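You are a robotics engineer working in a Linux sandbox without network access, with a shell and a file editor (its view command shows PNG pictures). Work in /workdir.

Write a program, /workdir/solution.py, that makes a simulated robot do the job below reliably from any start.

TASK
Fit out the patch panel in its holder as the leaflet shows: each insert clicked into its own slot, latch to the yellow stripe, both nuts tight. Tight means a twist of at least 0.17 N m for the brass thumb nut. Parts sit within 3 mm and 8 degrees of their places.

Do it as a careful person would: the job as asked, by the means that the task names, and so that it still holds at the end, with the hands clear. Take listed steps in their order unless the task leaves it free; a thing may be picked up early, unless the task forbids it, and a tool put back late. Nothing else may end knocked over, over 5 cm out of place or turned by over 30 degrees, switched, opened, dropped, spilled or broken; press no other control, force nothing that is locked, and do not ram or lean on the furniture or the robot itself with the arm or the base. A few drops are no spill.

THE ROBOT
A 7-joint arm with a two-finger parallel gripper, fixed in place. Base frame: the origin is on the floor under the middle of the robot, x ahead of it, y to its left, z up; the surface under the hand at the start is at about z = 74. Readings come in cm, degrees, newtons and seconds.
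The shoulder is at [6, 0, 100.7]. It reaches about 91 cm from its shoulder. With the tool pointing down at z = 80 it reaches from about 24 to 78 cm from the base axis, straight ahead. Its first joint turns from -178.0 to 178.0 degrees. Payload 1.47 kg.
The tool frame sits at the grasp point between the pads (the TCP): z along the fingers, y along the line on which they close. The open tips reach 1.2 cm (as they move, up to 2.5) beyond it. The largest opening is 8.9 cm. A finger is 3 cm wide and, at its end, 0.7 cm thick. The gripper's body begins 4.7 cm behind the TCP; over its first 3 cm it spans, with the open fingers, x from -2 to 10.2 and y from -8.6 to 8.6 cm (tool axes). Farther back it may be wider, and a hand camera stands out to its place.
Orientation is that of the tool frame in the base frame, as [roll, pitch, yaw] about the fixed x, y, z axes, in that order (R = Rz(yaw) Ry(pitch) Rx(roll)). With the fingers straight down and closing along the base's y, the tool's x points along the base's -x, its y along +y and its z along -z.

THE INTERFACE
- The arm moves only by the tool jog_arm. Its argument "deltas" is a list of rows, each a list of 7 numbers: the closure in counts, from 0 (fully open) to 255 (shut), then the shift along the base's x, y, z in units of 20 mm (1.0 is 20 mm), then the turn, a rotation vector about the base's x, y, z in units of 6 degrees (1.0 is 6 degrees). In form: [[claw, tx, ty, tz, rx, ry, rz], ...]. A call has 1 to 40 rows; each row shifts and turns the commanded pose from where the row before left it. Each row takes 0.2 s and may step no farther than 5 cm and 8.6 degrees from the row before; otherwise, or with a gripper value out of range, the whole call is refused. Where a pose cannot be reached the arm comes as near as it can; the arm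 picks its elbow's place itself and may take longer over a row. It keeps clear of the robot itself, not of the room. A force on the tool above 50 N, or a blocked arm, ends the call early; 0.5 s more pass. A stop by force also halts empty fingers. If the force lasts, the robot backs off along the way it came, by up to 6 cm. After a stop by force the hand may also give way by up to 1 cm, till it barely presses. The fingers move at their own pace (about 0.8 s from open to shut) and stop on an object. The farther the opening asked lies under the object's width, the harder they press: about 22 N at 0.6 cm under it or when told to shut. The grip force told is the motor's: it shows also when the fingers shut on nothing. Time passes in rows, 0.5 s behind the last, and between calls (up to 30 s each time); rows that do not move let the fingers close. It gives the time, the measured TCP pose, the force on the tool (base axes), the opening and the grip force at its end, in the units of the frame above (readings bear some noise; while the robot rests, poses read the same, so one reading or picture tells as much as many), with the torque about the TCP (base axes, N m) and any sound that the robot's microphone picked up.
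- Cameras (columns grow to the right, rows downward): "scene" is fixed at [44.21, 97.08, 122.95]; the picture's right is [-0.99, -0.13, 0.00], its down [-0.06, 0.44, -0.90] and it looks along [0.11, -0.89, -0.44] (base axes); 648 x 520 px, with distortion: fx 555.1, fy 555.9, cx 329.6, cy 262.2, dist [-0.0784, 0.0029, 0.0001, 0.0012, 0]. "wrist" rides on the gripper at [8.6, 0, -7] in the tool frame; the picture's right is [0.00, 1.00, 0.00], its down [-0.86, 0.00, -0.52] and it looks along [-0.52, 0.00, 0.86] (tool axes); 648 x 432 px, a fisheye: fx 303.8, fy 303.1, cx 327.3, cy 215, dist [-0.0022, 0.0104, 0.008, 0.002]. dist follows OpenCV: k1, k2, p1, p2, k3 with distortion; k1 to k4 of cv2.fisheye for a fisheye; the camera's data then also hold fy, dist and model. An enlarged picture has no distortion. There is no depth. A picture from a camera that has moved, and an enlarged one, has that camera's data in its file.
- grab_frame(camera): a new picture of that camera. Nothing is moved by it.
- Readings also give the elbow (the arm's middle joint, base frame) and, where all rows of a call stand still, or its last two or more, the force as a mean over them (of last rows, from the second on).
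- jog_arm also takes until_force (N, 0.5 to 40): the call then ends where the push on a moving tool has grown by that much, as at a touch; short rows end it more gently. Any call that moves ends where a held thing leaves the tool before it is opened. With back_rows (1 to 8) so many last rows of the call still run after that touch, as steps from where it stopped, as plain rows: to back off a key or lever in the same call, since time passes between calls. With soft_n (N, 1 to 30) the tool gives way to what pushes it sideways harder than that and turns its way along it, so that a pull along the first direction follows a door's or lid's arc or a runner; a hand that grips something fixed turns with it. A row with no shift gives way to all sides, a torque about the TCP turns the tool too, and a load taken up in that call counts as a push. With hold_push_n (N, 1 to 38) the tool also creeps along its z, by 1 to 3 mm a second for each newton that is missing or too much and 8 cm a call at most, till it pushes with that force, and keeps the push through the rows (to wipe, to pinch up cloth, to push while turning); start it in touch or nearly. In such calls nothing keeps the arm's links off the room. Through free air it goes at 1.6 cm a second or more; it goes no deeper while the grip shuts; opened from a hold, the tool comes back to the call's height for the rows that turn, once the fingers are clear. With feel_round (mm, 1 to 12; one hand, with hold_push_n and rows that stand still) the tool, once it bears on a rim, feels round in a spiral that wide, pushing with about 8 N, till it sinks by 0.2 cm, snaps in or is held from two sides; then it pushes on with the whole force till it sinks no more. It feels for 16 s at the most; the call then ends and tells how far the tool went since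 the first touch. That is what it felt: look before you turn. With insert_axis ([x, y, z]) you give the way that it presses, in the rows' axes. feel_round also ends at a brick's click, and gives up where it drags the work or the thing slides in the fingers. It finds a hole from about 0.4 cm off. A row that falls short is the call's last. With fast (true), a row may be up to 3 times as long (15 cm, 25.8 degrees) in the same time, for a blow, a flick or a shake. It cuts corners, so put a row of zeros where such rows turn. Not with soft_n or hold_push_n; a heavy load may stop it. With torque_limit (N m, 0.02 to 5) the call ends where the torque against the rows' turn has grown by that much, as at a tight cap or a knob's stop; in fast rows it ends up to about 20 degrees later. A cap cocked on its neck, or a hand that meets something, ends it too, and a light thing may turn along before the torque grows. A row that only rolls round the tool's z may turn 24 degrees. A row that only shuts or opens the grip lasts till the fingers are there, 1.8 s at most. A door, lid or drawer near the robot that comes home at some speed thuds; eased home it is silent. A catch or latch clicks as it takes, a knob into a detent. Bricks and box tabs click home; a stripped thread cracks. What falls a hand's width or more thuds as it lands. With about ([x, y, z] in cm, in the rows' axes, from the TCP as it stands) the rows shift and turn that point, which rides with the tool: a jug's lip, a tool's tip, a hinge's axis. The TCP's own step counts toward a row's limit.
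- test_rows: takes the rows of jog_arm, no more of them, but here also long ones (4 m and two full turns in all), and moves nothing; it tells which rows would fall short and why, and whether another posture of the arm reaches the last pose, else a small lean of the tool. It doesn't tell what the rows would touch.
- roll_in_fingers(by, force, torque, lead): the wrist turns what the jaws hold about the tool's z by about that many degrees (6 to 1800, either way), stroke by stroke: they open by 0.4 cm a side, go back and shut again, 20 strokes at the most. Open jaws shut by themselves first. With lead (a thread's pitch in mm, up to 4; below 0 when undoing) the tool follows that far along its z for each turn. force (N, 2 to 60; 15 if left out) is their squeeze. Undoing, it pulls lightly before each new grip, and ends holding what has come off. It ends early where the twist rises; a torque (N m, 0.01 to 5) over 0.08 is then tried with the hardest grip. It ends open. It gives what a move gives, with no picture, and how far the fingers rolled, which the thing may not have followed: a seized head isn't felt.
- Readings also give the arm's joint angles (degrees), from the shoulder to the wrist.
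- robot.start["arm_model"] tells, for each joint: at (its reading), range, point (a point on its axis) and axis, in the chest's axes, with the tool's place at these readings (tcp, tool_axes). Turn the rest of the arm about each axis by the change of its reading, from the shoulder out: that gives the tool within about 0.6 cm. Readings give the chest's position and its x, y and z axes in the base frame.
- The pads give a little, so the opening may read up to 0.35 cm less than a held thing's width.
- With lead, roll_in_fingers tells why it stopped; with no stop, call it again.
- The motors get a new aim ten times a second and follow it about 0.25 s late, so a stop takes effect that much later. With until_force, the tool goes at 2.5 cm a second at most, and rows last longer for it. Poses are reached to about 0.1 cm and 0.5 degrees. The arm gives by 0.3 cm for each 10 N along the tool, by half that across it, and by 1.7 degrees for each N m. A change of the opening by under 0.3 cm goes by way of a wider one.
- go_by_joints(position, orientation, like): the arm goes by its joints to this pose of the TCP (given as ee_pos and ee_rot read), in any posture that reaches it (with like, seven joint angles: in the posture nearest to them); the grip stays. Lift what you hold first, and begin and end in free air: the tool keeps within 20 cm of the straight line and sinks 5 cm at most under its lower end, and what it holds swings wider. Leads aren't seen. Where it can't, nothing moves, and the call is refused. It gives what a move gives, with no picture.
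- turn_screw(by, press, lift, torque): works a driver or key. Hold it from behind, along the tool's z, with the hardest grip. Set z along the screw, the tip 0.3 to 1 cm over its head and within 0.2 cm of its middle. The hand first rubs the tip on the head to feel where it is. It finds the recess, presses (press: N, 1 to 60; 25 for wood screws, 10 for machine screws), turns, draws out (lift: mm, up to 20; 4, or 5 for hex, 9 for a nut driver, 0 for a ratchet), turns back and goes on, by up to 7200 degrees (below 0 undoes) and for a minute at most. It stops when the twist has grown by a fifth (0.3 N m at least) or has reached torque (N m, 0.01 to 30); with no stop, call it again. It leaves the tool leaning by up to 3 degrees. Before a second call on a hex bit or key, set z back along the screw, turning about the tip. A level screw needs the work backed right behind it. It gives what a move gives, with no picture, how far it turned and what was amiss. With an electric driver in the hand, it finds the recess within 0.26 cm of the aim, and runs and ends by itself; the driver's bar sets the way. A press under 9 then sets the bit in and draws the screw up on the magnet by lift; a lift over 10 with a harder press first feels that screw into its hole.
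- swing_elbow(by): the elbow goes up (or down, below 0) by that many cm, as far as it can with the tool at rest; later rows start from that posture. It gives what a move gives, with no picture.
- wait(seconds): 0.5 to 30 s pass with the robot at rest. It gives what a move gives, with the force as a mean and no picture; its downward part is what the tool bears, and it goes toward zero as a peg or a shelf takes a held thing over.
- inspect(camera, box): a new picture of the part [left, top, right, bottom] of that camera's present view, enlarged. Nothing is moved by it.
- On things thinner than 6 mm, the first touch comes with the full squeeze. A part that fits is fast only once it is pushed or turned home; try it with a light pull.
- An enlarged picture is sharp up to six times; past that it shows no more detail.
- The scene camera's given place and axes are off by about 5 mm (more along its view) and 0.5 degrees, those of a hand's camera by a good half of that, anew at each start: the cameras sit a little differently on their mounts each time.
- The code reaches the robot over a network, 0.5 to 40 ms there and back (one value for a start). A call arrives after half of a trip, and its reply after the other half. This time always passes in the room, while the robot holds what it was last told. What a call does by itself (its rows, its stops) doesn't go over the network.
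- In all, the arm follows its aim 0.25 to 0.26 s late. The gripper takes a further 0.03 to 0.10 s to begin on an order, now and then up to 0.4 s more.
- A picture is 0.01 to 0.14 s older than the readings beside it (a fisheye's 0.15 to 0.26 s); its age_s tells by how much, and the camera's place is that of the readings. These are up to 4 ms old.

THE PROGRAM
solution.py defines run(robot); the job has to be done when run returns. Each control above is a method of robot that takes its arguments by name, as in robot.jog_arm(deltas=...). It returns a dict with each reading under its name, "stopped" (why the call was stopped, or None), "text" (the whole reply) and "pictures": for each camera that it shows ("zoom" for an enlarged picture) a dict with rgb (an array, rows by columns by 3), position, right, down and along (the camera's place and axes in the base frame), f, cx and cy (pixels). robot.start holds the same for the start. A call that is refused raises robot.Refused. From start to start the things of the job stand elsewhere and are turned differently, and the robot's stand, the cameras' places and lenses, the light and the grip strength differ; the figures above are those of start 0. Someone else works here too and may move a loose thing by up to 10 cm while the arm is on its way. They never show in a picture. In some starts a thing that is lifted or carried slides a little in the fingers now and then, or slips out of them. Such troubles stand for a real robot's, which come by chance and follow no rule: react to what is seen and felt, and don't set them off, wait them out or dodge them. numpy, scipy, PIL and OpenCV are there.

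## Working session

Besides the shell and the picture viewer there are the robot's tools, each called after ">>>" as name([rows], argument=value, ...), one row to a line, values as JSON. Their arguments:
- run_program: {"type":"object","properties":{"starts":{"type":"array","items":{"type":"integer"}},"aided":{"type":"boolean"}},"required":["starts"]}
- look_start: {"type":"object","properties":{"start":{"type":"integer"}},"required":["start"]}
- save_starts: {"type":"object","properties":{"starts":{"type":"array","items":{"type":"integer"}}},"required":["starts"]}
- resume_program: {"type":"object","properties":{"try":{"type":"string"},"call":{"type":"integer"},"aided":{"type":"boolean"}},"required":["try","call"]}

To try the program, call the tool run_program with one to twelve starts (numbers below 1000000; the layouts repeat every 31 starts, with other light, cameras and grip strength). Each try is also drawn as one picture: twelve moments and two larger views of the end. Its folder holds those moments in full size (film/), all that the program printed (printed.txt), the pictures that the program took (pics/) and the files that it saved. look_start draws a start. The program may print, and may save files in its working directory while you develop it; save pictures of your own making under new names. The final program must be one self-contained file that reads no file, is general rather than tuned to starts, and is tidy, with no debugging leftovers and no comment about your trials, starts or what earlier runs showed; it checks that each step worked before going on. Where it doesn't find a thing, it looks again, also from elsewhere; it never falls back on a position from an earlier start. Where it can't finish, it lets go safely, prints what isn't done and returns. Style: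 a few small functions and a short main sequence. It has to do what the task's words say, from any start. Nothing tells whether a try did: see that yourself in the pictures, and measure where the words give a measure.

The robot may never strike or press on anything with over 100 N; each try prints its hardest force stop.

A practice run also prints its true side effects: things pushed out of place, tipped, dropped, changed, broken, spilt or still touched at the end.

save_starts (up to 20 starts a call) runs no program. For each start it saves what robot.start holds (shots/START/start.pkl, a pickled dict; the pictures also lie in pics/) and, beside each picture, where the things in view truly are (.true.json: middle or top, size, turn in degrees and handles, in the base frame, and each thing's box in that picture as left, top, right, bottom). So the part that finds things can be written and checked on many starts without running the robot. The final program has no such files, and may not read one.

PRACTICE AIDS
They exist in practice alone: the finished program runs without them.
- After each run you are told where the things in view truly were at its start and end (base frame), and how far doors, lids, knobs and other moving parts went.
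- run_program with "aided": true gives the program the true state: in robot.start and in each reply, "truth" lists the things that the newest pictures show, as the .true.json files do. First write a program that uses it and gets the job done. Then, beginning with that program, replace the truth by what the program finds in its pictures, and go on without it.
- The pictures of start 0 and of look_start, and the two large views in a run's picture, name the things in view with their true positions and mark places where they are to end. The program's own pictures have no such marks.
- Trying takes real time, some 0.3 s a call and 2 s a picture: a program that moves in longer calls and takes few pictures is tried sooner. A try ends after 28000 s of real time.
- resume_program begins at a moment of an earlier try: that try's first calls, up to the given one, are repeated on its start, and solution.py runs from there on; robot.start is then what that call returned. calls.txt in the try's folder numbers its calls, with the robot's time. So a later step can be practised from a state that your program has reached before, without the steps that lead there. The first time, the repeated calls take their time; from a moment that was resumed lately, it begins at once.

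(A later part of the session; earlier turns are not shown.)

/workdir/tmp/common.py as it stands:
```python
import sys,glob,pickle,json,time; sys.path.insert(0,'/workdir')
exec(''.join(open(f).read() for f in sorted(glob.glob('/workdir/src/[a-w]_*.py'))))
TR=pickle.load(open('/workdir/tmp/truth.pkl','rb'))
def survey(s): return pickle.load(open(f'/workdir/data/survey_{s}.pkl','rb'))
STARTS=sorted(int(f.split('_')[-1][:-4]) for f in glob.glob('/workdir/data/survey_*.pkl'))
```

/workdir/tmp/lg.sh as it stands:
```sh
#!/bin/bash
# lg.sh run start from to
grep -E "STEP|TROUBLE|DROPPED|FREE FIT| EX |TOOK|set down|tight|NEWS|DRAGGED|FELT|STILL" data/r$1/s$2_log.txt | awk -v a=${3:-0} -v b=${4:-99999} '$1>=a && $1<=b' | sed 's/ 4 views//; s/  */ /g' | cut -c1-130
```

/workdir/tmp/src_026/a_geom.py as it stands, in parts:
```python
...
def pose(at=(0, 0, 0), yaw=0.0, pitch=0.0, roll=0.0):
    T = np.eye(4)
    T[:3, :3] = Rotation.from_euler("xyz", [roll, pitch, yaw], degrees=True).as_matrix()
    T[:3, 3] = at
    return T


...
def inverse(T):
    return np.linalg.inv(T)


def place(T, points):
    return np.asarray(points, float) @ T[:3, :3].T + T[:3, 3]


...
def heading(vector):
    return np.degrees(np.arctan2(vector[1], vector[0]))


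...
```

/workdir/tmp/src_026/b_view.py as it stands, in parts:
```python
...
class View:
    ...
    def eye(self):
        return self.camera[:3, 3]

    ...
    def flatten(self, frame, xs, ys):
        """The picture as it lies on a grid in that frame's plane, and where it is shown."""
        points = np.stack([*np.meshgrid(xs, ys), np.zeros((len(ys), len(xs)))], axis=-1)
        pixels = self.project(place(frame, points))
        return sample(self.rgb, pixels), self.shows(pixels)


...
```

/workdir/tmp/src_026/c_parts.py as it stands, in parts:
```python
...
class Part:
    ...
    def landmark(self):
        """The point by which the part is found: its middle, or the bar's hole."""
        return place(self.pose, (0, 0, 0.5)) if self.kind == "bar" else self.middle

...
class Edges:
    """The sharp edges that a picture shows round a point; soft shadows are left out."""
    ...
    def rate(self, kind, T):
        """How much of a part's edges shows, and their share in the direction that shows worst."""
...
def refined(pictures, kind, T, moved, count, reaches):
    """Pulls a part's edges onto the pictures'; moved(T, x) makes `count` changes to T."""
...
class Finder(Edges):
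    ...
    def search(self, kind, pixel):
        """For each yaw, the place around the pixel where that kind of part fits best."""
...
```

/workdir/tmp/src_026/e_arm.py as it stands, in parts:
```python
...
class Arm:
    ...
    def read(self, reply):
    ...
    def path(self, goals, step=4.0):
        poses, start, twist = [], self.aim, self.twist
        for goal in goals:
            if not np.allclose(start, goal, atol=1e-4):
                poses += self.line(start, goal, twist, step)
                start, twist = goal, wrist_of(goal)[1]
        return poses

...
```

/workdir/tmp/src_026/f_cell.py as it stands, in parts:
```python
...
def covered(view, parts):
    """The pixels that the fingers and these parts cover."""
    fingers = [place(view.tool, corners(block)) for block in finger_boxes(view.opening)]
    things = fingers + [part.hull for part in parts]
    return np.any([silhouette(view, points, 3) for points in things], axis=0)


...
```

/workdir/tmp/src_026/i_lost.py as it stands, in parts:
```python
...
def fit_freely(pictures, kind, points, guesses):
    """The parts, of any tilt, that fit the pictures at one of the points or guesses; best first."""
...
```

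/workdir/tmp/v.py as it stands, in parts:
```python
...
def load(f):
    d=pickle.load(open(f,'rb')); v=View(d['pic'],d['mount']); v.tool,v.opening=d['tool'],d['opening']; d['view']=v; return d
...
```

```bash
cd /workdir; grep -v held data/r29/s217_calls.log | grep -v "^      " | tail -150 | head -100 | grep -E "torque_limit|rows=1 \{\}" | sed -E 's/ jog_arm//; s/pos=\[[^]]*\]//; s/rot=\[[^,]*, [^,]*, /yaw=[/' | cut -c1-190 | tail -48
```

```text
191 403.9 rows=1 {}  yaw=[116.7] F=[-0.25, 0.05, 0.38] Tz=[0.01, 0.02, 0.02] w=2.32 J7=-96.0  
199 415.7 rows=10 {'torque_limit': 0.12}  yaw=[-96.9] F=[1.5, 1.6, 1.4] Tz=[0.06, 0.04, -0.02] w=2.32 J7=110.1  
200 416.7 rows=1 {}  yaw=[-97.3] F=[0.14, 0.22, 0.59] Tz=[-0.01, -0.01, 0.0] w=3.32 J7=110.2  
205 423.6 rows=1 {}  yaw=[137.5] F=[0.1, 0.13, -0.37] Tz=[-0.02, -0.01, -0.02] w=2.35 J7=-106.1  
206 426.5 rows=12 {'torque_limit': 0.12}  yaw=[-93.6] F=[-0.6, -0.1, 2.6] Tz=[-0.02, 0.02, 0.0] w=2.35 J7=106.9  
207 427.4 rows=1 {}  yaw=[-93.6] F=[-0.11, 0.15, 0.75] Tz=[-0.02, -0.03, 0.01] w=3.31 J7=106.9  
210 432.4 rows=1 {}  yaw=[138.4] F=[0.29, 0.03, 0.32] Tz=[-0.04, 0.02, 0.01] w=2.42 J7=-107.0  
211 435.4 rows=12 {'torque_limit': 0.12}  yaw=[-93.6] F=[-0.2, 0.3, 0.5] Tz=[0.03, -0.01, 0.0] w=2.42 J7=107.0  
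212 436.3 rows=1 {}  yaw=[-93.6] F=[-0.47, 0.05, -0.02] Tz=[0.01, 0.02, -0.05] w=3.38 J7=107.0  
216 442.1 rows=1 {}  yaw=[138.5] F=[-0.13, -0.17, -0.02] Tz=[0.01, 0.02, 0.01] w=2.32 J7=-107.1  
217 445.0 rows=12 {'torque_limit': 0.12}  yaw=[-93.8] F=[0.0, -0.1, 2.3] Tz=[0.01, 0.04, 0.01] w=2.32 J7=106.9  
218 445.9 rows=1 {}  yaw=[-93.8] F=[-0.07, -0.05, 0.53] Tz=[-0.02, -0.01, -0.01] w=3.34 J7=106.9  
221 451.0 rows=1 {}  yaw=[138.2] F=[-0.16, -0.2, 0.08] Tz=[-0.01, 0.03, 0.01] w=2.33 J7=-106.9  
222 453.9 rows=12 {'torque_limit': 0.12}  yaw=[-93.8] F=[-0.2, 1.2, 1.6] Tz=[-0.02, -0.02, 0.01] w=2.33 J7=106.8  
223 454.8 rows=1 {}  yaw=[-93.7] F=[0.11, -0.28, 0.6] Tz=[-0.01, 0.0, -0.01] w=3.32 J7=106.7  
226 459.9 rows=1 {}  yaw=[138.3] F=[0.18, 0.16, -0.09] Tz=[0.0, -0.01, -0.03] w=2.36 J7=-106.9  
227 462.8 rows=12 {'torque_limit': 0.12}  yaw=[-94.0] F=[0.1, -1.9, 0.0] Tz=[-0.01, 0.03, -0.03] w=2.36 J7=106.8  
228 463.8 rows=1 {}  yaw=[-93.9] F=[-0.11, -0.6, 0.01] Tz=[0.02, 0.0, -0.01] w=3.36 J7=106.8  
231 468.6 rows=1 {}  yaw=[137.7] F=[-0.5, -0.28, 0.22] Tz=[-0.05, 0.04, 0.02] w=2.39 J7=-106.3  
232 471.5 rows=12 {'torque_limit': 0.12}  yaw=[-93.6] F=[-1.9, -0.5, 1.8] Tz=[0.01, 0.0, -0.03] w=2.39 J7=106.3  
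233 472.4 rows=1 {}  yaw=[-93.6] F=[0.17, -0.03, 0.93] Tz=[0.0, 0.01, 0.02] w=3.36 J7=106.3  
236 477.4 rows=1 {}  yaw=[137.8] F=[-0.01, 0.22, 0.19] Tz=[-0.01, 0.0, -0.01] w=2.37 J7=-106.8  
237 480.4 rows=12 {'torque_limit': 0.12}  yaw=[-94.2] F=[1.2, -0.6, 2.0] Tz=[0.04, 0.05, -0.02] w=2.37 J7=106.8  
238 481.3 rows=1 {}  yaw=[-93.7] F=[0.32, -0.05, 0.57] Tz=[-0.01, 0.03, -0.02] w=3.34 J7=106.4  
241 486.4 rows=1 {}  yaw=[137.5] F=[0.05, -0.45, 0.06] Tz=[-0.02, -0.01, -0.05] w=2.28 J7=-105.8  
242 489.3 rows=12 {'torque_limit': 0.12}  yaw=[-93.2] F=[0.4, 0.0, 0.2] Tz=[-0.04, -0.03, -0.02] w=2.28 J7=105.7  
243 490.2 rows=1 {}  yaw=[-93.2] F=[0.11, -0.09, 0.06] Tz=[0.0, 0.0, -0.01] w=3.35 J7=105.7  
247 496.2 rows=1 {}  yaw=[137.5] F=[0.02, 0.13, -0.1] Tz=[0.03, -0.01, -0.02] w=2.4 J7=-105.8  
248 498.2 rows=12 {'torque_limit': 0.12}  yaw=[4.5] F=[-0.4, -0.1, -0.8] Tz=[-0.04, 0.0, -0.01] w=2.4 J7=15.7  stopped in row 8: the torque grew by the amount asked; the commanded pose is no
249 499.2 rows=1 {}  yaw=[4.5] F=[0.0, 0.13, 0.0] Tz=[0.0, 0.03, 0.0] w=3.39 J7=15.7  
255 506.2 rows=1 {}  yaw=[145.2] F=[-0.65, -0.27, 0.69] Tz=[-0.05, 0.09, 0.01] w=2.3 J7=-113.4  
256 509.5 rows=25 {'torque_limit': 0.24}  yaw=[127.6] F=[0.4, -0.2, 0.3] Tz=[0.01, 0.0, -0.16] w=2.3 J7=-96.8  stopped in row 7: the torque grew by the amount asked; the commanded pose is no
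257 510.4 rows=1 {}  yaw=[127.7] F=[-0.11, -0.25, 0.12] Tz=[-0.02, 0.02, -0.01] w=2.95 J7=-96.8  
258 511.2 rows=1 {}  yaw=[127.7] F=[-0.4, 0.2, -0.8] Tz=[0.04, 0.01, 0.02] w=2.95 J7=-97.3  
260 520.1 rows=1 {}  yaw=[-129.5] F=[0.06, 0.24, -0.3] Tz=[0.02, -0.01, 0.0] w=3.34 J7=149.8  
263 528.8 rows=1 {}  yaw=[129.9] F=[0.05, -0.1, -0.13] Tz=[0.0, -0.01, 0.01] w=3.34 J7=-80.6  
269 535.6 rows=1 {}  yaw=[174.4] F=[-0.05, -0.16, 0.08] Tz=[-0.06, 0.01, -0.02] w=2.41 J7=-121.5  
270 536.5 rows=27 {'torque_limit': 0.12}  yaw=[173.9] F=[1.0, 1.5, -0.4] Tz=[-0.1, 0.03, -0.16] w=2.41 J7=-121.1  stopped in row 2: the torque grew by the amount asked; the commanded pose is
271 537.5 rows=1 {}  yaw=[174.0] F=[-0.13, 0.04, -0.12] Tz=[-0.01, 0.01, 0.0] w=3.42 J7=-121.1  
277 543.3 rows=1 {}  yaw=[177.6] F=[0.06, -0.58, 0.54] Tz=[-0.04, 0.03, -0.06] w=2.36 J7=-124.5  
278 544.2 rows=27 {'torque_limit': 0.15}  yaw=[177.2] F=[0.8, -0.3, 0.4] Tz=[-0.08, 0.0, -0.08] w=2.36 J7=-124.1  stopped in row 2: the torque grew by the amount asked; the commanded pose is
279 545.1 rows=1 {}  yaw=[177.2] F=[-0.32, 0.12, 0.21] Tz=[-0.02, 0.05, 0.02] w=3.37 J7=-124.2  
285 550.9 rows=1 {}  yaw=[178.1] F=[-0.12, 0.07, -0.03] Tz=[0.12, -0.06, 0.01] w=2.35 J7=-125.4  
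```

```bash
cd /workdir; python - <<'E'
import re
for s in (216,217,218,219,220):
    prev=None; out=[]
    for l in open(f'data/r29/s{s}_calls.log'):
        m=re.match(r'(\d+) ([\d.]+) jog_arm rows=(\d+) (\{.*?\}) pos=.* rot=\[.*?, .*?, (.*?)\] F=.* Tz=\[.*?, .*?, (.*?)\] w=(.*?) ',l)
        if not m: continue
        yaw,tz=float(m[5]),float(m[6])
        if 'torque_limit' in m[4] and int(m[3])>20:
            r=re.search(r'row (\d+)',l)
            out.append('%s:%.1f°/r%s/%+.2f→%+.2f'%(m[4][17:-1],(prev[0]-yaw+180)%360-180,r and r[1],prev[1],tz))
        prev=(yaw,tz)
    print(s); print('  '+'  '.join(out))
E
grep -A1 "^256 " data/r29/s217_calls.log | tail -1; grep -A2 "^256 " data/r29/s217_calls.log | tail -1;
```

```text
216
  0.24:13.5°/r6/-0.02→-0.07  0.24:10.1°/r5/-0.02→-0.10  0.12:0.7°/r2/+0.00→-0.04  0.15:9.7°/r7/-0.06→-0.10  0.17:10.3°/r6/-0.03→-0.07  0.19:10.0°/r6/-0.02→-0.06  0.21:11.6°/r7/-0.04→-0.03  0.12:8.0°/r6/-0.01→-0.10  0.15:6.1°/r5/-0.01→-0.16  0.17:7.1°/r5/-0.01→-0.06  0.19:8.1°/r5/-0.01→-0.10  0.21:9.0°/r6/+0.01→-0.04
217
  0.24:12.4°/r5/+0.00→-0.10  0.24:17.6°/r7/+0.01→-0.16  0.12:0.5°/r2/-0.02→-0.16  0.15:0.4°/r2/-0.06→-0.08  0.17:0.3°/r2/+0.01→-0.06  0.19:0.2°/r2/-0.04→-0.06  0.21:0.2°/r2/+0.00→-0.08  0.12:0.4°/r2/-0.01→+0.00  0.15:2.5°/r3/+0.02→-0.13  0.17:3.0°/r3/-0.03→-0.11  0.19:2.9°/r3/+0.04→-0.12  0.21:3.8°/r3/+0.02→-0.07
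218
  0.24:18.0°/r7/-0.02→-0.03  0.24:2.9°/r3/+0.01→-0.06  0.12:0.6°/r2/-0.01→-0.15  0.15:0.6°/r2/-0.01→-0.14  0.17:11.9°/r8/-0.02→-0.14  0.19:12.2°/r8/+0.03→-0.12  0.21:13.7°/r8/+0.01→-0.10  0.12:1.2°/r3/+0.02→-0.08  0.15:2.7°/r3/-0.01→-0.11  0.17:3.4°/r3/-0.01→-0.08  0.19:3.4°/r3/+0.04→-0.16  0.21:4.4°/r3/+0.00→-0.14
219
  0.24:6.4°/r3/+0.03→-0.01  0.24:17.2°/r7/+0.00→-0.02  0.12:4.1°/r4/-0.03→-0.13  0.15:7.8°/r6/+0.00→-0.11  0.17:8.6°/r5/-0.01→-0.08  0.19:8.2°/r5/+0.05→-0.05  0.21:9.8°/r6/+0.01→-0.03  0.12:0.6°/r2/+0.02→-0.06  0.15:1.0°/r2/+0.00→-0.08  0.17:0.5°/r2/-0.01→-0.06  0.19:1.0°/r3/-0.02→-0.10  0.21:27.0°/r15/+0.06→+0.00
220
  0.24:20.2°/r8/+0.03→-0.08  0.24:9.2°/r4/-0.04→-0.03  0.12:0.9°/r2/-0.02→-0.07  0.15:3.1°/r3/+0.02→-0.06  0.17:2.7°/r3/-0.02→+0.00  0.19:3.7°/r3/+0.00→-0.05  0.21:5.1°/r4/+0.00→-0.01  0.12:0.4°/r2/-0.03→-0.14  0.15:0.5°/r2/+0.00→-0.10  0.17:1.0°/r2/+0.01→-0.07  0.19:21.5°/r12/-0.01→-0.04  0.21:21.9°/r12/-0.02→-0.07
         held nut true-belief(tool)=[-0.05, -0.04, 0.32] yaw 13.6 0
      time_s: 509.5 | ee_pos: [62.52, 9.74, 83.85] | ee_rot: [-179.9, 0.1, 127.6] | ft_force: [0.4, -0.2, 0.3] | ft_torque: [0.01, 0.0, -0.16] | width: 2.3 | gripper_force: 27.8 | joint angles: [-29.9, 38.2, 48.1, 99.7, -33.3, 57.5, -96.8] | elbow: [26.09, -6.79, 121.38] | joints allow a turn about the tool's z of: [330.0, -90.0] | ch
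```

```bash
cd /workdir; for s in 216 217 219 220; do echo == $s; grep -E "TROUBLE|FREE FIT| EX |TOOK|set down|LAID|NEWS" data/r29/s${s}_log.txt | sed 's/ 4 views//; s/  */ /g' | cut -c1-130; done; echo == 214; tmp/lg.sh 29 214 255 400 | head -20; awk '/^20[0-8] /||/^23[0-8] /{p=1;print;next} /^ +held/&&p{print;next} {p=0}' data/r29/s214_calls.log | sed -E 's/ jog_arm//; s/ Tz=\[[^]]*\]//; s/ +/ /g' | cut -c1-170
```

```text
== 216
 83 194 TROUBLE there is no room to set down the bar
 89 208 set down [9.0, -17.9, -1.7] tilt 0.0 ([0.1, -0.08, 0.1], -179.9, 'tilt', 0)
 90 209 LAID [([44.5, 12.0, 74.5], 0)]
 98 224 FREE FIT [9.0, -18.0, -1.7] tilt 4 m 0.70 w 1552
 98 224 EX [17.0, -9.9] bar ([0.03, -0.03, 0.04], -180.0, 'tilt', 0)
== 217
 83 206 TROUBLE there is no room to set down the bar
 88 218 set down [-6.0, -9.0, -1.7] tilt 0.14 ([-0.03, 0.01, 0.05], -179.7, 'tilt', 0)
 89 218 LAID [([53.6, 27.1, 74.5], 0)]
 97 236 FREE FIT [-6.0, -8.9, -1.7] tilt 4 m 0.68 w 1436
 97 236 EX [5.3, -8.9] bar ([0.05, -0.08, 0.07], -179.8, 'tilt', 0)
== 219
 79 174 TROUBLE there is no room to set down the bar
 84 187 set down [-3.0, -9.0, -1.7] tilt 0.2 ([0.03, 0.12, 0.08], 0.2, 'tilt', 0)
 85 188 LAID [([58.5, 14.0, 74.5], 0)]
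 93 206 FREE FIT [-2.9, -9.0, -1.7] tilt 1 m 0.69 w 1299
 93 206 EX [8.3, -8.9] bar ([0.04, 0.02, 0.03], 0.2, 'tilt', 0)
== 220
 67 182 set down [-24.0, -6.0, -0.4] tilt 0.31 ([-0.01, -0.04, 0.03], -152.1, 'tilt', 0)
 95 244 TROUBLE there is no room to set down the bar
 103 259 set down [-12.0, -20.9, -1.7] tilt 0.3 ([-0.02, -0.05, 0.03], 179.6, 'tilt', 0)
 104 260 LAID [([46.6, 23.0, 74.5], 0)]
 112 274 FREE FIT [-12.0, -20.9, -1.6] tilt 13 m 0.55 w 1336
 112 274 EX [-0.7, -21.0] bar ([0.04, -0.03, 0.19], 179.5, 'tilt', 0)
 118 299 TOOK cost 15.07 lean [-0.0, -0.0, -0.0]
 123 309 set down [-12.1, -20.9, -1.6] tilt 0.08 ([0.01, -0.0, 0.19], -179.9, 'tilt', 0)
 134 332 FREE FIT [-12.1, -20.8, -1.5] tilt 17 m 0.51 w 1274
 134 332 EX [-0.8, -20.8] bar ([0.1, 0.05, 0.22], 179.9, 'tilt', 0)
 139 358 TOOK cost 16.82 lean [-0.0, -0.0, -0.0]
 144 367 set down [-12.0, -21.0, -1.5] tilt 0.41 ([0.02, -0.05, 0.24], -180.0, 'tilt', 0)
 155 390 FREE FIT [-11.9, -20.9, -1.6] tilt 1 m 0.62 w 1290
 155 390 EX [-0.7, -21.0] bar ([0.08, -0.13, 0.17], 179.6, 'tilt', 0)
== 214
 255 615 TROUBLE the fingers are empty
 265 634 FREE FIT [4.5, -20.6, 1.9] tilt 77 m 0.56 w 708
 265 634 EX [3.9, -9.8] bar ([0.18, -0.58, 3.51], -175.9, 'tilt', 90)
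 273 665 TROUBLE the fingers are empty
 283 683 FREE FIT [3.4, -20.8, -3.1] tilt 77 m 0.40 w 909
 283 683 EX [3.7, -9.8] bar ([0.11, -0.5, 3.13], -176.3, 'tilt', 90)
 290 711 TROUBLE the fingers are empty
 300 729 FREE FIT [3.4, -20.8, -3.1] tilt 77 m 0.37 w 902
 300 729 EX [3.7, -9.8] bar ([0.21, -0.82, 3.83], -175.3, 'tilt', 90)
 309 761 TROUBLE the fingers are empty
 319 780 FREE FIT [3.3, -20.8, -3.1] tilt 80 m 0.40 w 814
 319 780 EX [3.9, -10.0] bar ([0.23, -0.74, 3.45], -175.7, 'tilt', 90)
 325 810 TROUBLE the fingers are empty
 327 812 TROUBLE the bar could not be fitted
 335 824 TROUBLE the nut is not on its stud
200 473.1 rows=20 {} pos=[49.05, 7.8, 81.05] rot=[180.0, 0.1, 1.2] F=[0.27, -0.23, -0.11] w=2.31 J7=14.9 
201 473.1 inspect rows=0 {'box': [109, 0, 541, 432]} pos=None rot=None F=None Tz=None w=None J7=0 
202 477.0 rows=2 {'until_force': 6} pos=[49.13, 7.92, 80.63] rot=[-180.0, 0.1, 0.3] F=[-0.1, -0.2, 0.2] w=2.31 J7=16.3 
203 477.9 rows=2 {'until_force': 6} pos=[49.02, 7.97, 80.61] rot=[-180.0, 0.1, -0.1] F=[-0.3, 1.5, 0.2] w=2.31 J7=16.8 
204 480.1 rows=5 {'until_force': 5} pos=[48.9, 8.19, 76.77] rot=[-180.0, 0.1, -0.1] F=[0.4, 0.1, -0.3] w=2.31 J7=22.5 
205 481.1 rows=2 {'until_force': 5} pos=[49.01, 7.89, 76.9] rot=[-180.0, 0.1, -0.2] F=[1.1, 0.3, 0.3] w=2.31 J7=22.0 
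206 482.0 rows=2 {'until_force': 5} pos=[49.01, 8.07, 76.87] rot=[179.9, -0.2, 0.2] F=[-0.2, -0.2, 0.5] w=2.31 J7=22.2 
207 482.9 rows=1 {} pos=[49.02, 8.07, 76.89] rot=[179.9, -0.3, 0.2] F=[-0.19, 0.04, 0.28] w=1.4 J7=22.2 
208 485.0 rows=19 {} pos=[55.07, 8.26, 86.66] rot=[179.9, 0.0, -28.8] F=[-1.3, -0.3, 0.2] w=0.0 J7=44.6 stopped in row 8: the held thing left the tool; the commanded pose
 held bar true-belief(tool)=[-5.23, 2.69, 9.68] yaw 149.2 90
230 549.5 rows=2 {'until_force': 5} pos=[46.82, 9.53, 76.95] rot=[-179.8, 0.1, 2.8] F=[-0.4, -0.3, 0.3] w=1.99 J7=24.1 
231 550.4 rows=2 {'until_force': 5} pos=[46.83, 9.4, 76.97] rot=[179.9, -0.3, 3.3] F=[-0.3, 0.0, -0.6] w=1.99 J7=24.0 
232 551.5 rows=1 {} pos=[46.83, 9.4, 76.98] rot=[179.9, -0.3, 3.3] F=[-0.13, 0.17, 0.25] w=1.0 J7=24.0 
233 555.9 rows=14 {} pos=[46.53, 9.83, 81.74] rot=[130.1, 0.0, 0.1] F=[-0.06, 0.42, -1.09] w=1.0 J7=66.5 
 held bar true-belief(tool)=[0.14, 0.01, -0.01] yaw -179.5 140
234 558.0 rows=5 {'until_force': 4} pos=[46.4, 9.81, 78.38] rot=[130.1, 0.0, 0.1] F=[0.0, 0.2, -1.0] w=1.0 J7=70.0 
 held bar true-belief(tool)=[0.17, -0.04, 0.0] yaw -179.5 140
235 558.9 rows=2 {'until_force': 4} pos=[46.51, 9.78, 78.33] rot=[130.1, 0.0, 0.1] F=[-0.3, -1.5, -1.2] w=1.0 J7=69.9 
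 held bar true-belief(tool)=[0.16, -0.02, -0.05] yaw -179.5 140
236 563.0 rows=18 {'until_force': 2.5} pos=[46.54, 9.82, 76.83] rot=[130.1, 0.0, 0.1] F=[0.0, -0.1, -1.0] w=1.0 J7=71.2 
 held bar true-belief(tool)=[0.13, 0.01, -0.02] yaw -179.5 140
237 564.0 rows=1 {} pos=[46.53, 9.8, 76.89] rot=[129.6, 0.2, 0.1] F=[-0.75, -0.07, 1.45] w=1.98 J7=71.0 
238 565.1 rows=3 {} pos=[46.53, 11.14, 82.0] rot=[129.8, 0.0, -0.3] F=[0.5, 0.1, -0.6] w=1.98 J7=67.0 
```

```bash
cd /workdir; cat > tmp/b2.py <<'E'
exec(open('/workdir/tmp/v.py').read())
import collections,os
def bar_cases():
    if os.path.exists('tmp/barcases.pkl'): return pickle.load(open('tmp/barcases.pkl','rb'))
    groups=collections.defaultdict(list)
    for f in sorted(glob.glob('data/r2[1-9]/*near.pkl')+glob.glob('data/r3*/*near.pkl')):
        d=pickle.load(open(f,'rb'))
        if d.get('stray') and d['stray'][0]=='bar': groups[f.rsplit('_',2)[0]].append(f)
    pickle.dump(dict(groups),open('tmp/barcases.pkl','wb')); return groups
def setup(fs):
    ds=[load(f) for f in fs]; d=ds[0]; centre=d['points'].mean(0)
    t=[t for t in d['truth'] if 'cable bar' in t['name']]
    return ds,d,centre,(t[0] if t else None),[Edges(x['view'],centre,covered(x['view'],[])) for x in ds]
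def describe(p,t):
    e=(p.middle-t['centre']); ax=p.pose[:3,0]
    return 'w%5.0f m%.2f tilt%4.0f pitch%4.0f err %s yaw%5.1f'%(p.weight,p.match,p.tilt,np.degrees(np.arcsin(ax[2])),e.round(2).tolist(),(heading(ax)-t['yaw']+90)%180-90)
if __name__=='__main__':
    for k,fs in bar_cases().items():
        ds,d,centre,t,pics=setup(fs)
        r=d['result']
        if t: print(k[5:],len(fs),'true z',t['centre'][2],'tilt',t.get('tilt'),t.get('foot_top_z'),'|',r is not None and len(r) and describe(Part('bar',r),t)[12:])
E
OMP_NUM_THREADS=1 python tmp/b2.py
```

```text
Traceback (most recent call last):
  File "/workdir/tmp/b2.py", line 19, in <module>
    ds,d,centre,t,pics=setup(fs)
                       ~~~~~^^^^
  File "/workdir/tmp/b2.py", line 11, in setup
    ds=[load(f) for f in fs]; d=ds[0]; centre=d['points'].mean(0)
                                              ~^^^^^^^^^^
KeyError: 'points'
```

```bash
cd /workdir; rm tmp/barcases.pkl; sed -i "s/if d.get('stray') and d\['stray'\]\[0\]=='bar':/if d.get('stray') and d['stray'][0]=='bar' and 'points' in d:/" tmp/b2.py; OMP_NUM_THREADS=1 python tmp/b2.py; ls data/r19 | head -5; cat tmp/d1.py | head -30
```

```text
r22/s199_v0376 4 true z 74.5 tilt 180 [74.0, 75.0] |  tilt   1 pitch  -0 err [0.04, -0.01, -0.01] yaw -0.2
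r22/s202_v0305 4 true z 74.5 tilt 0 [74.0, 75.0] | 0
r22/s202_v0313 4 true z 74.5 tilt 0 [74.0, 75.0] |  tilt   0 pitch   0 err [-0.05, 0.03, 0.01] yaw  0.5
r22/s203_v0310 4 true z 80.3 tilt 0 [79.8, 80.8] |  tilt   0 pitch   0 err [0.01, 0.12, 0.06] yaw  0.0
r22/s204_v0258 4 true z 80.3 tilt 0 [79.8, 80.8] |  tilt  28 pitch  -8 err [1.7, 0.53, -5.02] yaw  2.0
r22/s204_v0266 4 true z 80.3 tilt 0 [79.8, 80.8] | 0
r22/s204_v0278 4 true z 80.3 tilt 0 [79.8, 80.8] |  tilt  29 pitch  -1 err [1.55, 0.45, -3.95] yaw  1.3
r22/s204_v0294 4 true z 80.3 tilt 0 [79.8, 80.8] |  tilt  28 pitch  -2 err [1.47, 0.47, -3.73] yaw  1.1
r22/s204_v0310 4 true z 80.3 tilt 0 [79.8, 80.8] |  tilt  29 pitch  -1 err [1.57, 0.36, -3.9] yaw  1.1
r22/s204_v0326 4 true z 80.3 tilt 0 [79.8, 80.8] |  tilt  36 pitch -10 err [1.71, 0.6, -5.34] yaw  1.8
r24/s208_v0661 4 true z 74.7 tilt 90 [74.0, 75.4] |  tilt  90 pitch   0 err [-0.2, -0.14, 0.05] yaw -0.9
r24/s208_v0687 4 true z 74.7 tilt 90 [74.0, 75.4] |  tilt  90 pitch   0 err [-0.05, -0.16, 0.03] yaw  0.1
r24/s208_v0712 4 true z 74.7 tilt 90 [74.0, 75.4] |  tilt  90 pitch   0 err [-0.0, 0.2, 0.04] yaw  0.5
r24/s208_v0737 4 true z 74.7 tilt 90 [74.0, 75.4] |  tilt  90 pitch   0 err [-0.04, 0.2, 0.02] yaw  0.4
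r24/s208_v0761 4 true z 74.7 tilt 90 [74.0, 75.4] |  tilt  92 pitch  -0 err [0.13, 0.02, 0.08] yaw -0.3
r24/s208_v0786 4 true z 74.7 tilt 90 [74.0, 75.4] |  tilt  91 pitch  -0 err [0.12, 0.01, -0.01] yaw -0.0
r24/s208_v0810 4 true z 74.7 tilt 90 [74.0, 75.4] |  tilt  90 pitch  -1 err [0.14, 0.04, -0.05] yaw  0.3
r24/s208_v0837 4 true z 74.7 tilt 90 [74.0, 75.4] |  tilt  97 pitch  -0 err [0.21, 0.15, 0.03] yaw  0.1
r24/s208_v0856 4 true z 74.7 tilt 90 [74.0, 75.4] |  tilt 100 pitch  -0 err [0.18, 0.18, 0.06] yaw  0.2
r24/s208_v0880 4 true z 74.7 tilt 90 [74.0, 75.4] |  tilt  91 pitch  -0 err [0.15, 0.05, 0.0] yaw  0.3
r24/s208_v0904 4 true z 74.7 tilt 90 [74.0, 75.4] |  tilt  89 pitch  -1 err [0.11, 0.04, -0.07] yaw  0.1
r24/s208_v0922 4 true z 74.7 tilt 90 [74.0, 75.4] |  tilt  90 pitch  -0 err [0.18, 0.05, -0.01] yaw  0.5
r24/s208_v0941 4 true z 74.7 tilt 90 [74.0, 75.4] |  tilt  99 pitch  -2 err [0.08, 0.17, -0.16] yaw  0.5
r24/s208_v0964 4 true z 74.7 tilt 90 [74.0, 75.4] |  tilt  89 pitch  -0 err [0.26, 0.05, 0.01] yaw  0.5
r24/s208_v0981 4 true z 74.7 tilt 90 [74.0, 75.4] |  tilt  90 pitch  -0 err [0.2, 0.01, 0.03] yaw -0.4
r24/s208_v0998 4 true z 74.7 tilt 90 [74.0, 75.4] |  tilt  90 pitch  -0 err [0.16, 0.01, 0.02] yaw -0.4
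r24/s208_v1026 4 true z 74.7 tilt 90 [74.0, 75.4] |  tilt  90 pitch  -0 err [0.12, 0.08, -0.02] yaw -0.0
r24/s208_v1051 4 true z 74.7 tilt 90 [74.0, 75.4] |  tilt  90 pitch  -0 err [0.2, 0.07, -0.0] yaw -0.2
r24/s208_v1075 4 true z 74.7 tilt 90 [74.0, 75.4] |  tilt  90 pitch  -0 err [0.15, 0.05, 0.06] yaw  0.1
r24/s208_v1093 4 true z 74.7 tilt 90 [74.0, 75.4] |  tilt  90 pitch  -0 err [0.2, 0.0, -0.0] yaw  0.2
r24/s208_v1116 4 true z 74.7 tilt 90 [74.0, 75.4] |  tilt  90 pitch  -0 err [0.16, 0.04, 0.01] yaw  0.2
r24/s208_v1133 4 true z 74.7 tilt 90 [74.0, 75.4] |  tilt  90 pitch  -0 err [0.16, 0.04, 0.02] yaw -0.3
r24/s208_v1159 4 true z 74.5 tilt 180 [74.0, 75.0] |  tilt   1 pitch  -0 err [-0.01, 0.06, 0.0] yaw  0.5
r24/s210_v0411 4 true z 74.5 tilt 0 [74.0, 75.0] |  tilt  22 pitch  -2 err [0.15, -0.03, -0.05] yaw  0.1
r24/s210_v0443 4 true z 74.5 tilt 0 [74.0, 75.0] |  tilt   5 pitch  -1 err [-0.1, 0.18, 0.01] yaw  0.5
r24/s211_v0617 4 true z 74.5 tilt 0 [74.0, 75.0] |  tilt   1 pitch  -0 err [-0.01, 0.06, 0.04] yaw -0.2
r29/s214_v0100 4 true z 74.5 tilt 0 [74.0, 75.0] |  tilt  15 pitch  -0 err [0.03, -0.19, 0.11] yaw  0.7
r29/s214_v0125 4 true z 74.5 tilt 0 [74.0, 75.0] |  tilt  16 pitch  -0 err [0.07, -0.18, 0.16] yaw  0.8
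r29/s214_v0150 4 true z 74.5 tilt 0 [74.0, 75.0] |  tilt  15 pitch  -1 err [0.07, -0.18, 0.15] yaw  0.7
r29/s214_v0174 4 true z 74.5 tilt 0 [74.0, 75.0] |  tilt  14 pitch  -1 err [0.07, 0.18, 0.03] yaw -0.7
r29/s214_v0198 4 true z 74.5 tilt 0 [74.0, 75.0] |  tilt   1 pitch   1 err [0.02, -0.14, 0.23] yaw  0.9
r29/s214_v0222 4 true z 74.7 tilt 90 [74.0, 75.4] |  tilt  91 pitch  -1 err [-0.15, -0.12, 0.02] yaw  0.9
r29/s214_v0249 4 true z 74.7 tilt 90 [74.0, 75.4] |  tilt  79 pitch -12 err [0.11, 0.54, -1.81] yaw -2.3
r29/s214_v0265 4 true z 74.7 tilt 90 [74.0, 75.4] |  tilt  77 pitch  17 err [0.18, -0.58, 3.51] yaw  4.1
r29/s214_v0283 4 true z 74.7 tilt 90 [74.0, 75.4] |  tilt  77 pitch -10 err [-0.0, 0.55, -1.49] yaw -2.3
r29/s214_v0300 4 true z 74.7 tilt 90 [74.0, 75.4] |  tilt  77 pitch -11 err [0.01, 0.55, -1.48] yaw -2.4
r29/s214_v0319 4 true z 74.7 tilt 90 [74.0, 75.4] |  tilt  80 pitch -10 err [0.05, 0.59, -1.49] yaw -2.6
r29/s216_v0098 4 true z 74.5 tilt 0 [74.0, 75.0] |  tilt   4 pitch  -0 err [0.03, -0.03, 0.04] yaw  0.0
r29/s217_v0097 4 true z 74.5 tilt 0 [74.0, 75.0] |  tilt   4 pitch   0 err [0.05, -0.08, 0.07] yaw  0.2
r29/s218_v0095 4 true z 74.5 tilt 0 [74.0, 75.0] |  tilt  14 pitch  -1 err [0.02, 0.23, 0.05] yaw -1.1
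r29/s218_v0122 4 true z 74.5 tilt 0 [74.0, 75.0] |  tilt  14 pitch  -1 err [0.04, 0.13, 0.02] yaw -0.9
r29/s218_v0145 4 true z 74.5 tilt 0 [74.0, 75.0] |  tilt  14 pitch  -1 err [-0.0, 0.16, -0.07] yaw -1.0
r29/s218_v0169 4 true z 74.5 tilt 0 [74.0, 75.0] |  tilt  14 pitch  -1 err [0.06, 0.19, -0.05] yaw -0.9
r29/s218_v0194 4 true z 74.5 tilt 0 [74.0, 75.0] |  tilt  14 pitch  -1 err [-0.0, 0.18, 0.02] yaw -1.0
r29/s218_v0222 4 true z 74.5 tilt 0 [74.0, 75.0] |  tilt  14 pitch  -1 err [-0.02, 0.15, -0.02] yaw -1.0
r29/s218_v0250 4 true z 74.5 tilt 0 [74.0, 75.0] |  tilt  15 pitch  -2 err [-0.1, 0.17, 0.02] yaw -1.1
r29/s218_v0276 4 true z 74.5 tilt 0 [74.0, 75.0] |  tilt  14 pitch  -1 err [0.03, 0.18, 0.01] yaw -1.0
r29/s218_v0299 4 true z 74.5 tilt 0 [74.0, 75.0] |  tilt  14 pitch  -1 err [-0.01, 0.16, 0.02] yaw -0.9
r29/s218_v0325 4 true z 74.5 tilt 0 [74.0, 75.0] |  tilt  14 pitch  -1 err [-0.04, 0.13, -0.05] yaw -0.9
r29/s218_v0354 4 true z 74.5 tilt 0 [74.0, 75.0] |  tilt  13 pitch  -1 err [0.01, 0.13, 0.02] yaw -1.0
r29/s218_v0380 4 true z 74.5 tilt 0 [74.0, 75.0] |  tilt  14 pitch  -1 err [-0.02, 0.12, -0.01] yaw -1.1
r29/s218_v0406 4 true z 74.5 tilt 0 [74.0, 75.0] |  tilt  14 pitch  -1 err [-0.03, 0.2, -0.01] yaw -1.1
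r29/s218_v0430 4 true z 74.5 tilt 0 [74.0, 75.0] |  tilt  14 pitch  -1 err [0.0, 0.12, -0.05] yaw -0.9
r29/s218_v0455 4 true z 74.5 tilt 0 [74.0, 75.0] |  tilt  14 pitch  -1 err [0.01, 0.17, 0.0] yaw -0.9
r29/s218_v0481 4 true z 74.5 tilt 0 [74.0, 75.0] |  tilt  14 pitch  -1 err [-0.02, 0.17, -0.01] yaw -1.1
r29/s218_v0505 4 true z 74.5 tilt 0 [74.0, 75.0] |  tilt  14 pitch  -1 err [-0.04, 0.2, -0.01] yaw -1.0
r29/s218_v0531 4 true z 74.5 tilt 0 [74.0, 75.0] |  tilt  13 pitch  -1 err [-0.03, 0.16, -0.08] yaw -1.0
r29/s218_v0559 4 true z 74.5 tilt 0 [74.0, 75.0] |  tilt  13 pitch  -1 err [-0.03, 0.19, -0.02] yaw -1.0
r29/s218_v0584 4 true z 74.5 tilt 0 [74.0, 75.0] |  tilt  14 pitch  -1 err [-0.02, 0.17, 0.05] yaw -1.0
r29/s218_v0609 4 true z 74.5 tilt 0 [74.0, 75.0] |  tilt   2 pitch   2 err [-0.0, 0.07, 0.41] yaw -0.8
r29/s219_v0093 4 true z 74.5 tilt 0 [74.0, 75.0] |  tilt   1 pitch   0 err [0.04, 0.02, 0.03] yaw  0.2
r29/s220_v0112 4 true z 74.5 tilt 0 [74.0, 75.0] |  tilt  13 pitch  -0 err [0.04, -0.03, 0.19] yaw -0.5
r29/s220_v0134 4 true z 74.5 tilt 0 [74.0, 75.0] |  tilt  17 pitch  -0 err [0.1, 0.05, 0.22] yaw -0.1
r29/s220_v0155 4 true z 74.5 tilt 0 [74.0, 75.0] |  tilt   1 pitch   1 err [0.08, -0.13, 0.17] yaw -0.4
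s167_ref0.pkl
s167_ref1.pkl
s167_ref2.pkl
s167_ref3.pkl
s167_ref4.pkl
exec(open('/workdir/tmp/v.py').read())
def cases():
    out=[]
    for f in sorted(glob.glob('/workdir/data/r19/*_again.pkl')):
        s,n=f.split('/')[-1].split('_')[:2]
        near=[g for g in sorted(glob.glob(f'/workdir/data/r19/{s}_*_near.pkl')) if g.split('/')[-1].split('_')[1]>n][:4]
        out.append((f,near))
    return out
if __name__=='__main__':
    C=cases(); rows=[]
    for i,(f,near) in enumerate(C):
        d=pickle.load(open(f,'rb')); print(i,f[-22:-10],d['name'],d['t']['tilt'],d['t']['centre'][2],end=' | ')
    ims=[]
    for i in map(int,sys.argv[1:]):
        ims+=[load(g)['view'].rgb for g in C[i][1]]
    if ims: sheet(ims,'/workdir/tmp/o.png',4,380)
```

```bash
cd /workdir; cat > tmp/b3.py <<'E'
__name__='x'; exec(open('/workdir/tmp/b2.py').read())
def rated(pictures,kind,T):
    weights, matches = np.transpose([edges.rate(kind, T) for edges in pictures])
    return Part(kind, T, match=np.median(matches), weight=weights.sum())
def level(pictures,part,table):
    out=[]
    for roll in (0,90):
        at=(*part.landmark[:2],table+(0.7 if roll else 0.5))
        Ts=[pose(at,heading(part.pose[:3,0])+turn,0,roll)@pose((0,0,-.5)) for turn in np.arange(-5,5.1,.5)]
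        T=max(Ts,key=lambda T:rated(pictures,'bar',T).weight)
        out.append(rated(pictures,'bar',refined(pictures,'bar',T,on_table,3,(0.4,0.25,0.15,0.1,0.07))))
    return out
C=bar_cases()
keys=[k for k in C if not('s208' in k or 's218' in k) or k[-4:] in('0661','0856','0941','1159','0095','0250','0609')]
for k in keys:
    ds,d,centre,t,pics=setup(C[k]); table=d['panel'][2,3]-2.2
    t0=time.time(); fits=fit_freely(pics,'bar',d['points'],d['guesses']); t1=time.time()
    print(k[5:],'true z',t['centre'][2],'tilt',t.get('tilt'),len(fits),'%.1fs'%(t1-t0))
    if not fits: continue
    print('    free',describe(fits[0],t))
    flat=sorted([q for p in fits[:4] for q in level(pics,p,table)],key=lambda p:-p.weight)
    print('    flat',describe(flat[0],t),'| other roll w%.0f'%max(p.weight for p in flat if abs(p.tilt-flat[0].tilt)>5),'%.1fs'%(time.time()-t1))
E
OMP_NUM_THREADS=1 python tmp/b3.py
```

```text
r22/s199_v0376 true z 74.5 tilt 180 11 7.9s
    free w 1425 m0.69 tilt   1 pitch  -0 err [0.04, -0.01, -0.01] yaw -0.2
    flat w 1408 m0.69 tilt   0 pitch   0 err [0.04, -0.02, 0.04] yaw -0.2 | other roll w809 1.4s
r22/s202_v0305 true z 74.5 tilt 0 0 10.7s
r22/s202_v0313 true z 74.5 tilt 0 13 12.7s
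    free w 1456 m0.67 tilt   0 pitch   0 err [-0.05, 0.03, 0.01] yaw  0.5
    flat w 1451 m0.67 tilt   0 pitch   0 err [-0.05, 0.03, 0.05] yaw  0.5 | other roll w842 2.1s
r22/s203_v0310 true z 80.3 tilt 0 3 13.7s
    free w 1144 m0.49 tilt   1 pitch   0 err [0.01, 0.12, 0.02] yaw  0.0
    flat w  733 m0.09 tilt   0 pitch   0 err [1.17, -0.27, -5.7] yaw  0.4 | other roll w701 1.6s
r22/s204_v0258 true z 80.3 tilt 0 7 15.8s
    free w 1237 m0.66 tilt   1 pitch  -0 err [0.01, 0.03, 0.06] yaw  0.2
    flat w  947 m0.31 tilt   0 pitch   0 err [1.66, 0.52, -5.72] yaw  1.1 | other roll w846 2.2s
r22/s204_v0266 true z 80.3 tilt 0 0 9.8s
r22/s204_v0278 true z 80.3 tilt 0 6 15.2s
    free w 1089 m0.58 tilt   3 pitch   0 err [-0.0, 0.02, 0.04] yaw  0.2
    flat w  822 m0.31 tilt   0 pitch   0 err [1.48, 0.5, -5.72] yaw  0.4 | other roll w768 2.2s
r22/s204_v0294 true z 80.3 tilt 0 5 11.2s
    free w 1126 m0.49 tilt   2 pitch  -0 err [-0.0, 0.02, 0.06] yaw  0.0
    flat w  881 m0.61 tilt  90 pitch   0 err [1.51, 0.53, -5.52] yaw  0.1 | other roll w800 2.4s
r22/s204_v0310 true z 80.3 tilt 0 8 12.8s
    free w 1122 m0.54 tilt   2 pitch   0 err [-0.05, -0.01, 0.09] yaw -0.1
    flat w  787 m0.31 tilt   0 pitch   0 err [1.51, 0.39, -5.72] yaw  0.6 | other roll w728 2.1s
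r22/s204_v0326 true z 80.3 tilt 0 7 11.4s
    free w 1108 m0.54 tilt   2 pitch  -0 err [-0.06, 0.03, 0.04] yaw  0.0
    flat w  843 m0.27 tilt   0 pitch   0 err [1.48, 0.49, -5.72] yaw  0.2 | other roll w772 1.5s
r24/s208_v0661 true z 74.7 tilt 90 7 8.8s
    free w  951 m0.44 tilt  90 pitch   0 err [-0.2, -0.14, 0.05] yaw -0.9
    flat w 1241 m0.47 tilt  90 pitch  -0 err [-0.08, -0.14, 0.06] yaw -0.2 | other roll w668 1.5s
r24/s208_v0856 true z 74.7 tilt 90 11 8.8s
    free w 1094 m0.71 tilt 100 pitch  -0 err [0.18, 0.18, 0.06] yaw  0.2
    flat w 1225 m0.73 tilt  90 pitch   0 err [0.17, 0.06, 0.06] yaw  0.2 | other roll w531 1.5s
r24/s208_v0941 true z 74.7 tilt 90 3 9.5s
    free w  998 m0.48 tilt  99 pitch  -2 err [0.08, 0.17, -0.16] yaw  0.5
    flat w 1313 m0.62 tilt  90 pitch  -0 err [0.15, 0.03, 0.06] yaw  0.0 | other roll w539 1.3s
r24/s208_v1159 true z 74.5 tilt 180 13 11.3s
    free w 1364 m0.71 tilt   1 pitch  -0 err [-0.01, 0.06, 0.0] yaw  0.5
    flat w 1352 m0.70 tilt   0 pitch   0 err [-0.01, 0.05, 0.06] yaw  0.6 | other roll w767 1.7s
r24/s210_v0411 true z 74.5 tilt 0 13 11.0s
    free w  988 m0.51 tilt  22 pitch  -2 err [0.15, -0.03, -0.05] yaw  0.1
    flat w 1474 m0.74 tilt   0 pitch   0 err [0.0, 0.15, 0.07] yaw  0.6 | other roll w851 2.3s
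r24/s210_v0443 true z 74.5 tilt 0 15 9.9s
    free w 1305 m0.66 tilt   5 pitch  -1 err [-0.1, 0.18, 0.01] yaw  0.5
    flat w 1377 m0.75 tilt   0 pitch   0 err [-0.05, 0.14, 0.07] yaw  0.4 | other roll w929 1.9s
r24/s211_v0617 true z 74.5 tilt 0 10 8.9s
    free w 1226 m0.67 tilt   1 pitch  -0 err [-0.01, 0.06, 0.04] yaw -0.2
    flat w 1224 m0.67 tilt   0 pitch   0 err [-0.01, 0.06, 0.06] yaw -0.2 | other roll w521 1.5s
r29/s214_v0100 true z 74.5 tilt 0 20 8.9s
    free w 1215 m0.60 tilt  15 pitch  -0 err [0.03, -0.19, 0.11] yaw  0.7
    flat w 1499 m0.73 tilt   0 pitch   0 err [0.03, -0.02, 0.12] yaw  0.2 | other roll w933 2.2s
r29/s214_v0125 true z 74.5 tilt 0 18 9.6s
    free w 1043 m0.58 tilt  16 pitch  -0 err [0.07, -0.18, 0.16] yaw  0.8
    flat w 1422 m0.73 tilt   0 pitch   0 err [0.06, 0.02, 0.12] yaw  0.1 | other roll w998 1.5s
r29/s214_v0150 true z 74.5 tilt 0 14 9.6s
    free w 1219 m0.56 tilt  15 pitch  -1 err [0.07, -0.18, 0.15] yaw  0.7
    flat w 1492 m0.73 tilt   0 pitch   0 err [0.06, -0.02, 0.12] yaw  0.2 | other roll w938 1.9s
r29/s214_v0174 true z 74.5 tilt 0 19 9.2s
    free w 1044 m0.60 tilt  14 pitch  -1 err [0.07, 0.18, 0.03] yaw -0.7
    flat w 1415 m0.72 tilt   0 pitch   0 err [0.06, -0.0, 0.12] yaw -0.1 | other roll w1018 1.7s
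r29/s214_v0198 true z 74.5 tilt 0 15 12.3s
    free w 1271 m0.72 tilt   1 pitch   1 err [0.02, -0.14, 0.23] yaw  0.9
    flat w 1404 m0.72 tilt   0 pitch   0 err [0.03, -0.01, 0.12] yaw  0.1 | other roll w1013 2.6s
r29/s214_v0222 true z 74.7 tilt 90 4 16.1s
    free w 1060 m0.53 tilt  91 pitch  -1 err [-0.15, -0.12, 0.02] yaw  0.9
    flat w 1379 m0.57 tilt  90 pitch  -0 err [-0.16, 0.02, 0.12] yaw  0.0 | other roll w845 2.5s
r29/s214_v0249 true z 74.7 tilt 90 7 12.5s
    free w  837 m0.43 tilt  79 pitch -12 err [0.11, 0.54, -1.81] yaw -2.3
    flat w 1335 m0.62 tilt  90 pitch   0 err [-0.19, 0.02, 0.12] yaw  0.1 | other roll w766 2.4s
r29/s214_v0265 true z 74.7 tilt 90 5 12.0s
    free w  708 m0.56 tilt  77 pitch  17 err [0.18, -0.58, 3.51] yaw  4.1
    flat w 1145 m0.64 tilt  90 pitch   0 err [-0.19, 0.02, 0.12] yaw  0.1 | other roll w565 2.3s
r29/s214_v0283 true z 74.7 tilt 90 7 10.9s
    free w  909 m0.40 tilt  77 pitch -10 err [-0.0, 0.55, -1.49] yaw -2.3
    flat w 1171 m0.63 tilt  90 pitch   0 err [-0.18, 0.02, 0.12] yaw  0.1 | other roll w674 2.2s
r29/s214_v0300 true z 74.7 tilt 90 8 10.9s
    free w  902 m0.37 tilt  77 pitch -11 err [0.01, 0.55, -1.48] yaw -2.4
    flat w 1156 m0.65 tilt  90 pitch   0 err [-0.19, 0.01, 0.12] yaw  0.1 | other roll w680 1.7s
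r29/s214_v0319 true z 74.7 tilt 90 7 9.7s
    free w  814 m0.40 tilt  80 pitch -10 err [0.05, 0.59, -1.49] yaw -2.6
    flat w 1162 m0.62 tilt  90 pitch   0 err [-0.17, 0.02, 0.12] yaw  0.1 | other roll w564 2.3s
r29/s216_v0098 true z 74.5 tilt 0 14 10.1s
    free w 1552 m0.70 tilt   4 pitch  -0 err [0.03, -0.03, 0.04] yaw  0.0
    flat w 1537 m0.70 tilt   0 pitch   0 err [0.05, -0.01, 0.07] yaw -0.0 | other roll w890 2.1s
r29/s217_v0097 true z 74.5 tilt 0 14 11.9s
    free w 1436 m0.68 tilt   4 pitch   0 err [0.05, -0.08, 0.07] yaw  0.2
    flat w 1536 m0.69 tilt   0 pitch   0 err [0.0, -0.08, 0.06] yaw  0.4 | other roll w868 2.2s
r29/s218_v0095 true z 74.5 tilt 0 19 10.2s
    free w 1118 m0.63 tilt  14 pitch  -1 err [0.02, 0.23, 0.05] yaw -1.1
    flat w 1357 m0.73 tilt   0 pitch   0 err [0.02, 0.06, 0.05] yaw -0.5 | other roll w805 1.7s
r29/s218_v0250 true z 74.5 tilt 0 20 10.6s
    free w 1192 m0.52 tilt  15 pitch  -2 err [-0.1, 0.17, 0.02] yaw -1.1
    flat w 1357 m0.73 tilt   0 pitch   0 err [-0.04, 0.04, 0.05] yaw -0.5 | other roll w763 1.7s
r29/s218_v0609 true z 74.5 tilt 0 20 11.9s
    free w 1149 m0.71 tilt   2 pitch   2 err [-0.0, 0.07, 0.41] yaw -0.8
    flat w 1364 m0.73 tilt   0 pitch   0 err [0.0, -0.02, 0.05] yaw -0.3 | other roll w813 2.1s
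r29/s219_v0093 true z 74.5 tilt 0 17 12.2s
    free w 1299 m0.69 tilt   1 pitch   0 err [0.04, 0.02, 0.03] yaw  0.2
    flat w 1297 m0.69 tilt   0 pitch   0 err [0.03, 0.02, 0.04] yaw  0.3 | other roll w687 2.2s
r29/s220_v0112 true z 74.5 tilt 0 10 9.6s
    free w 1336 m0.55 tilt  13 pitch  -0 err [0.04, -0.03, 0.19] yaw -0.5
    flat w 1468 m0.67 tilt   0 pitch   0 err [-0.05, -0.05, 0.04] yaw -0.4 | other roll w716 2.1s
r29/s220_v0134 true z 74.5 tilt 0 10 9.4s
    free w 1274 m0.51 tilt  17 pitch  -0 err [0.1, 0.05, 0.22] yaw -0.1
    flat w 1445 m0.66 tilt   0 pitch   0 err [-0.01, -0.04, 0.04] yaw  0.0 | other roll w798 1.7s
r29/s220_v0155 true z 74.5 tilt 0 11 8.9s
    free w 1290 m0.62 tilt   1 pitch   1 err [0.08, -0.13, 0.17] yaw -0.4
    flat w 1451 m0.68 tilt   0 pitch   0 err [0.03, -0.14, 0.04] yaw -0.1 | other roll w811 1.7s
```

```bash
cd /workdir; cat > tmp/b4.py <<'E'
src=open('/workdir/tmp/b3.py').read().split('C=bar_cases()')[0]; exec(src)
C=bar_cases(); rows=[]
for k in ('data/r29/s214_v0222','data/r24/s208_v0856','data/r22/s199_v0376','data/r29/s216_v0098'):
    ds,d,centre,t,pics=setup(C[k]); table=d['panel'][2,3]-2.2
    p=max(level(pics,Part('bar',d['result']),table),key=lambda p:p.weight)
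    for e in pics:
        v=e.view; eye=place(inverse(p.pose),v.eye); side=np.sign(eye[1])
        im,_=v.flatten(p.pose@pose((0,.7*side,0),roll=90),np.arange(-2,24.6,.025),np.arange(1.3,-.3,-.025))
        im=np.uint8(np.clip(im*1.2,0,255)).copy(); im[[12,52],::6]=(255,0,0); cv2.putText(im,'%s t%s'%(k[9:13],t['tilt']),(5,40),0,.5,(0,0,255),1); rows.append(im)
cv2.imwrite('tmp/o.png',np.vstack(rows)[...,::-1])
E
OMP_NUM_THREADS=1 python tmp/b4.py
```

```text
(no output)
```

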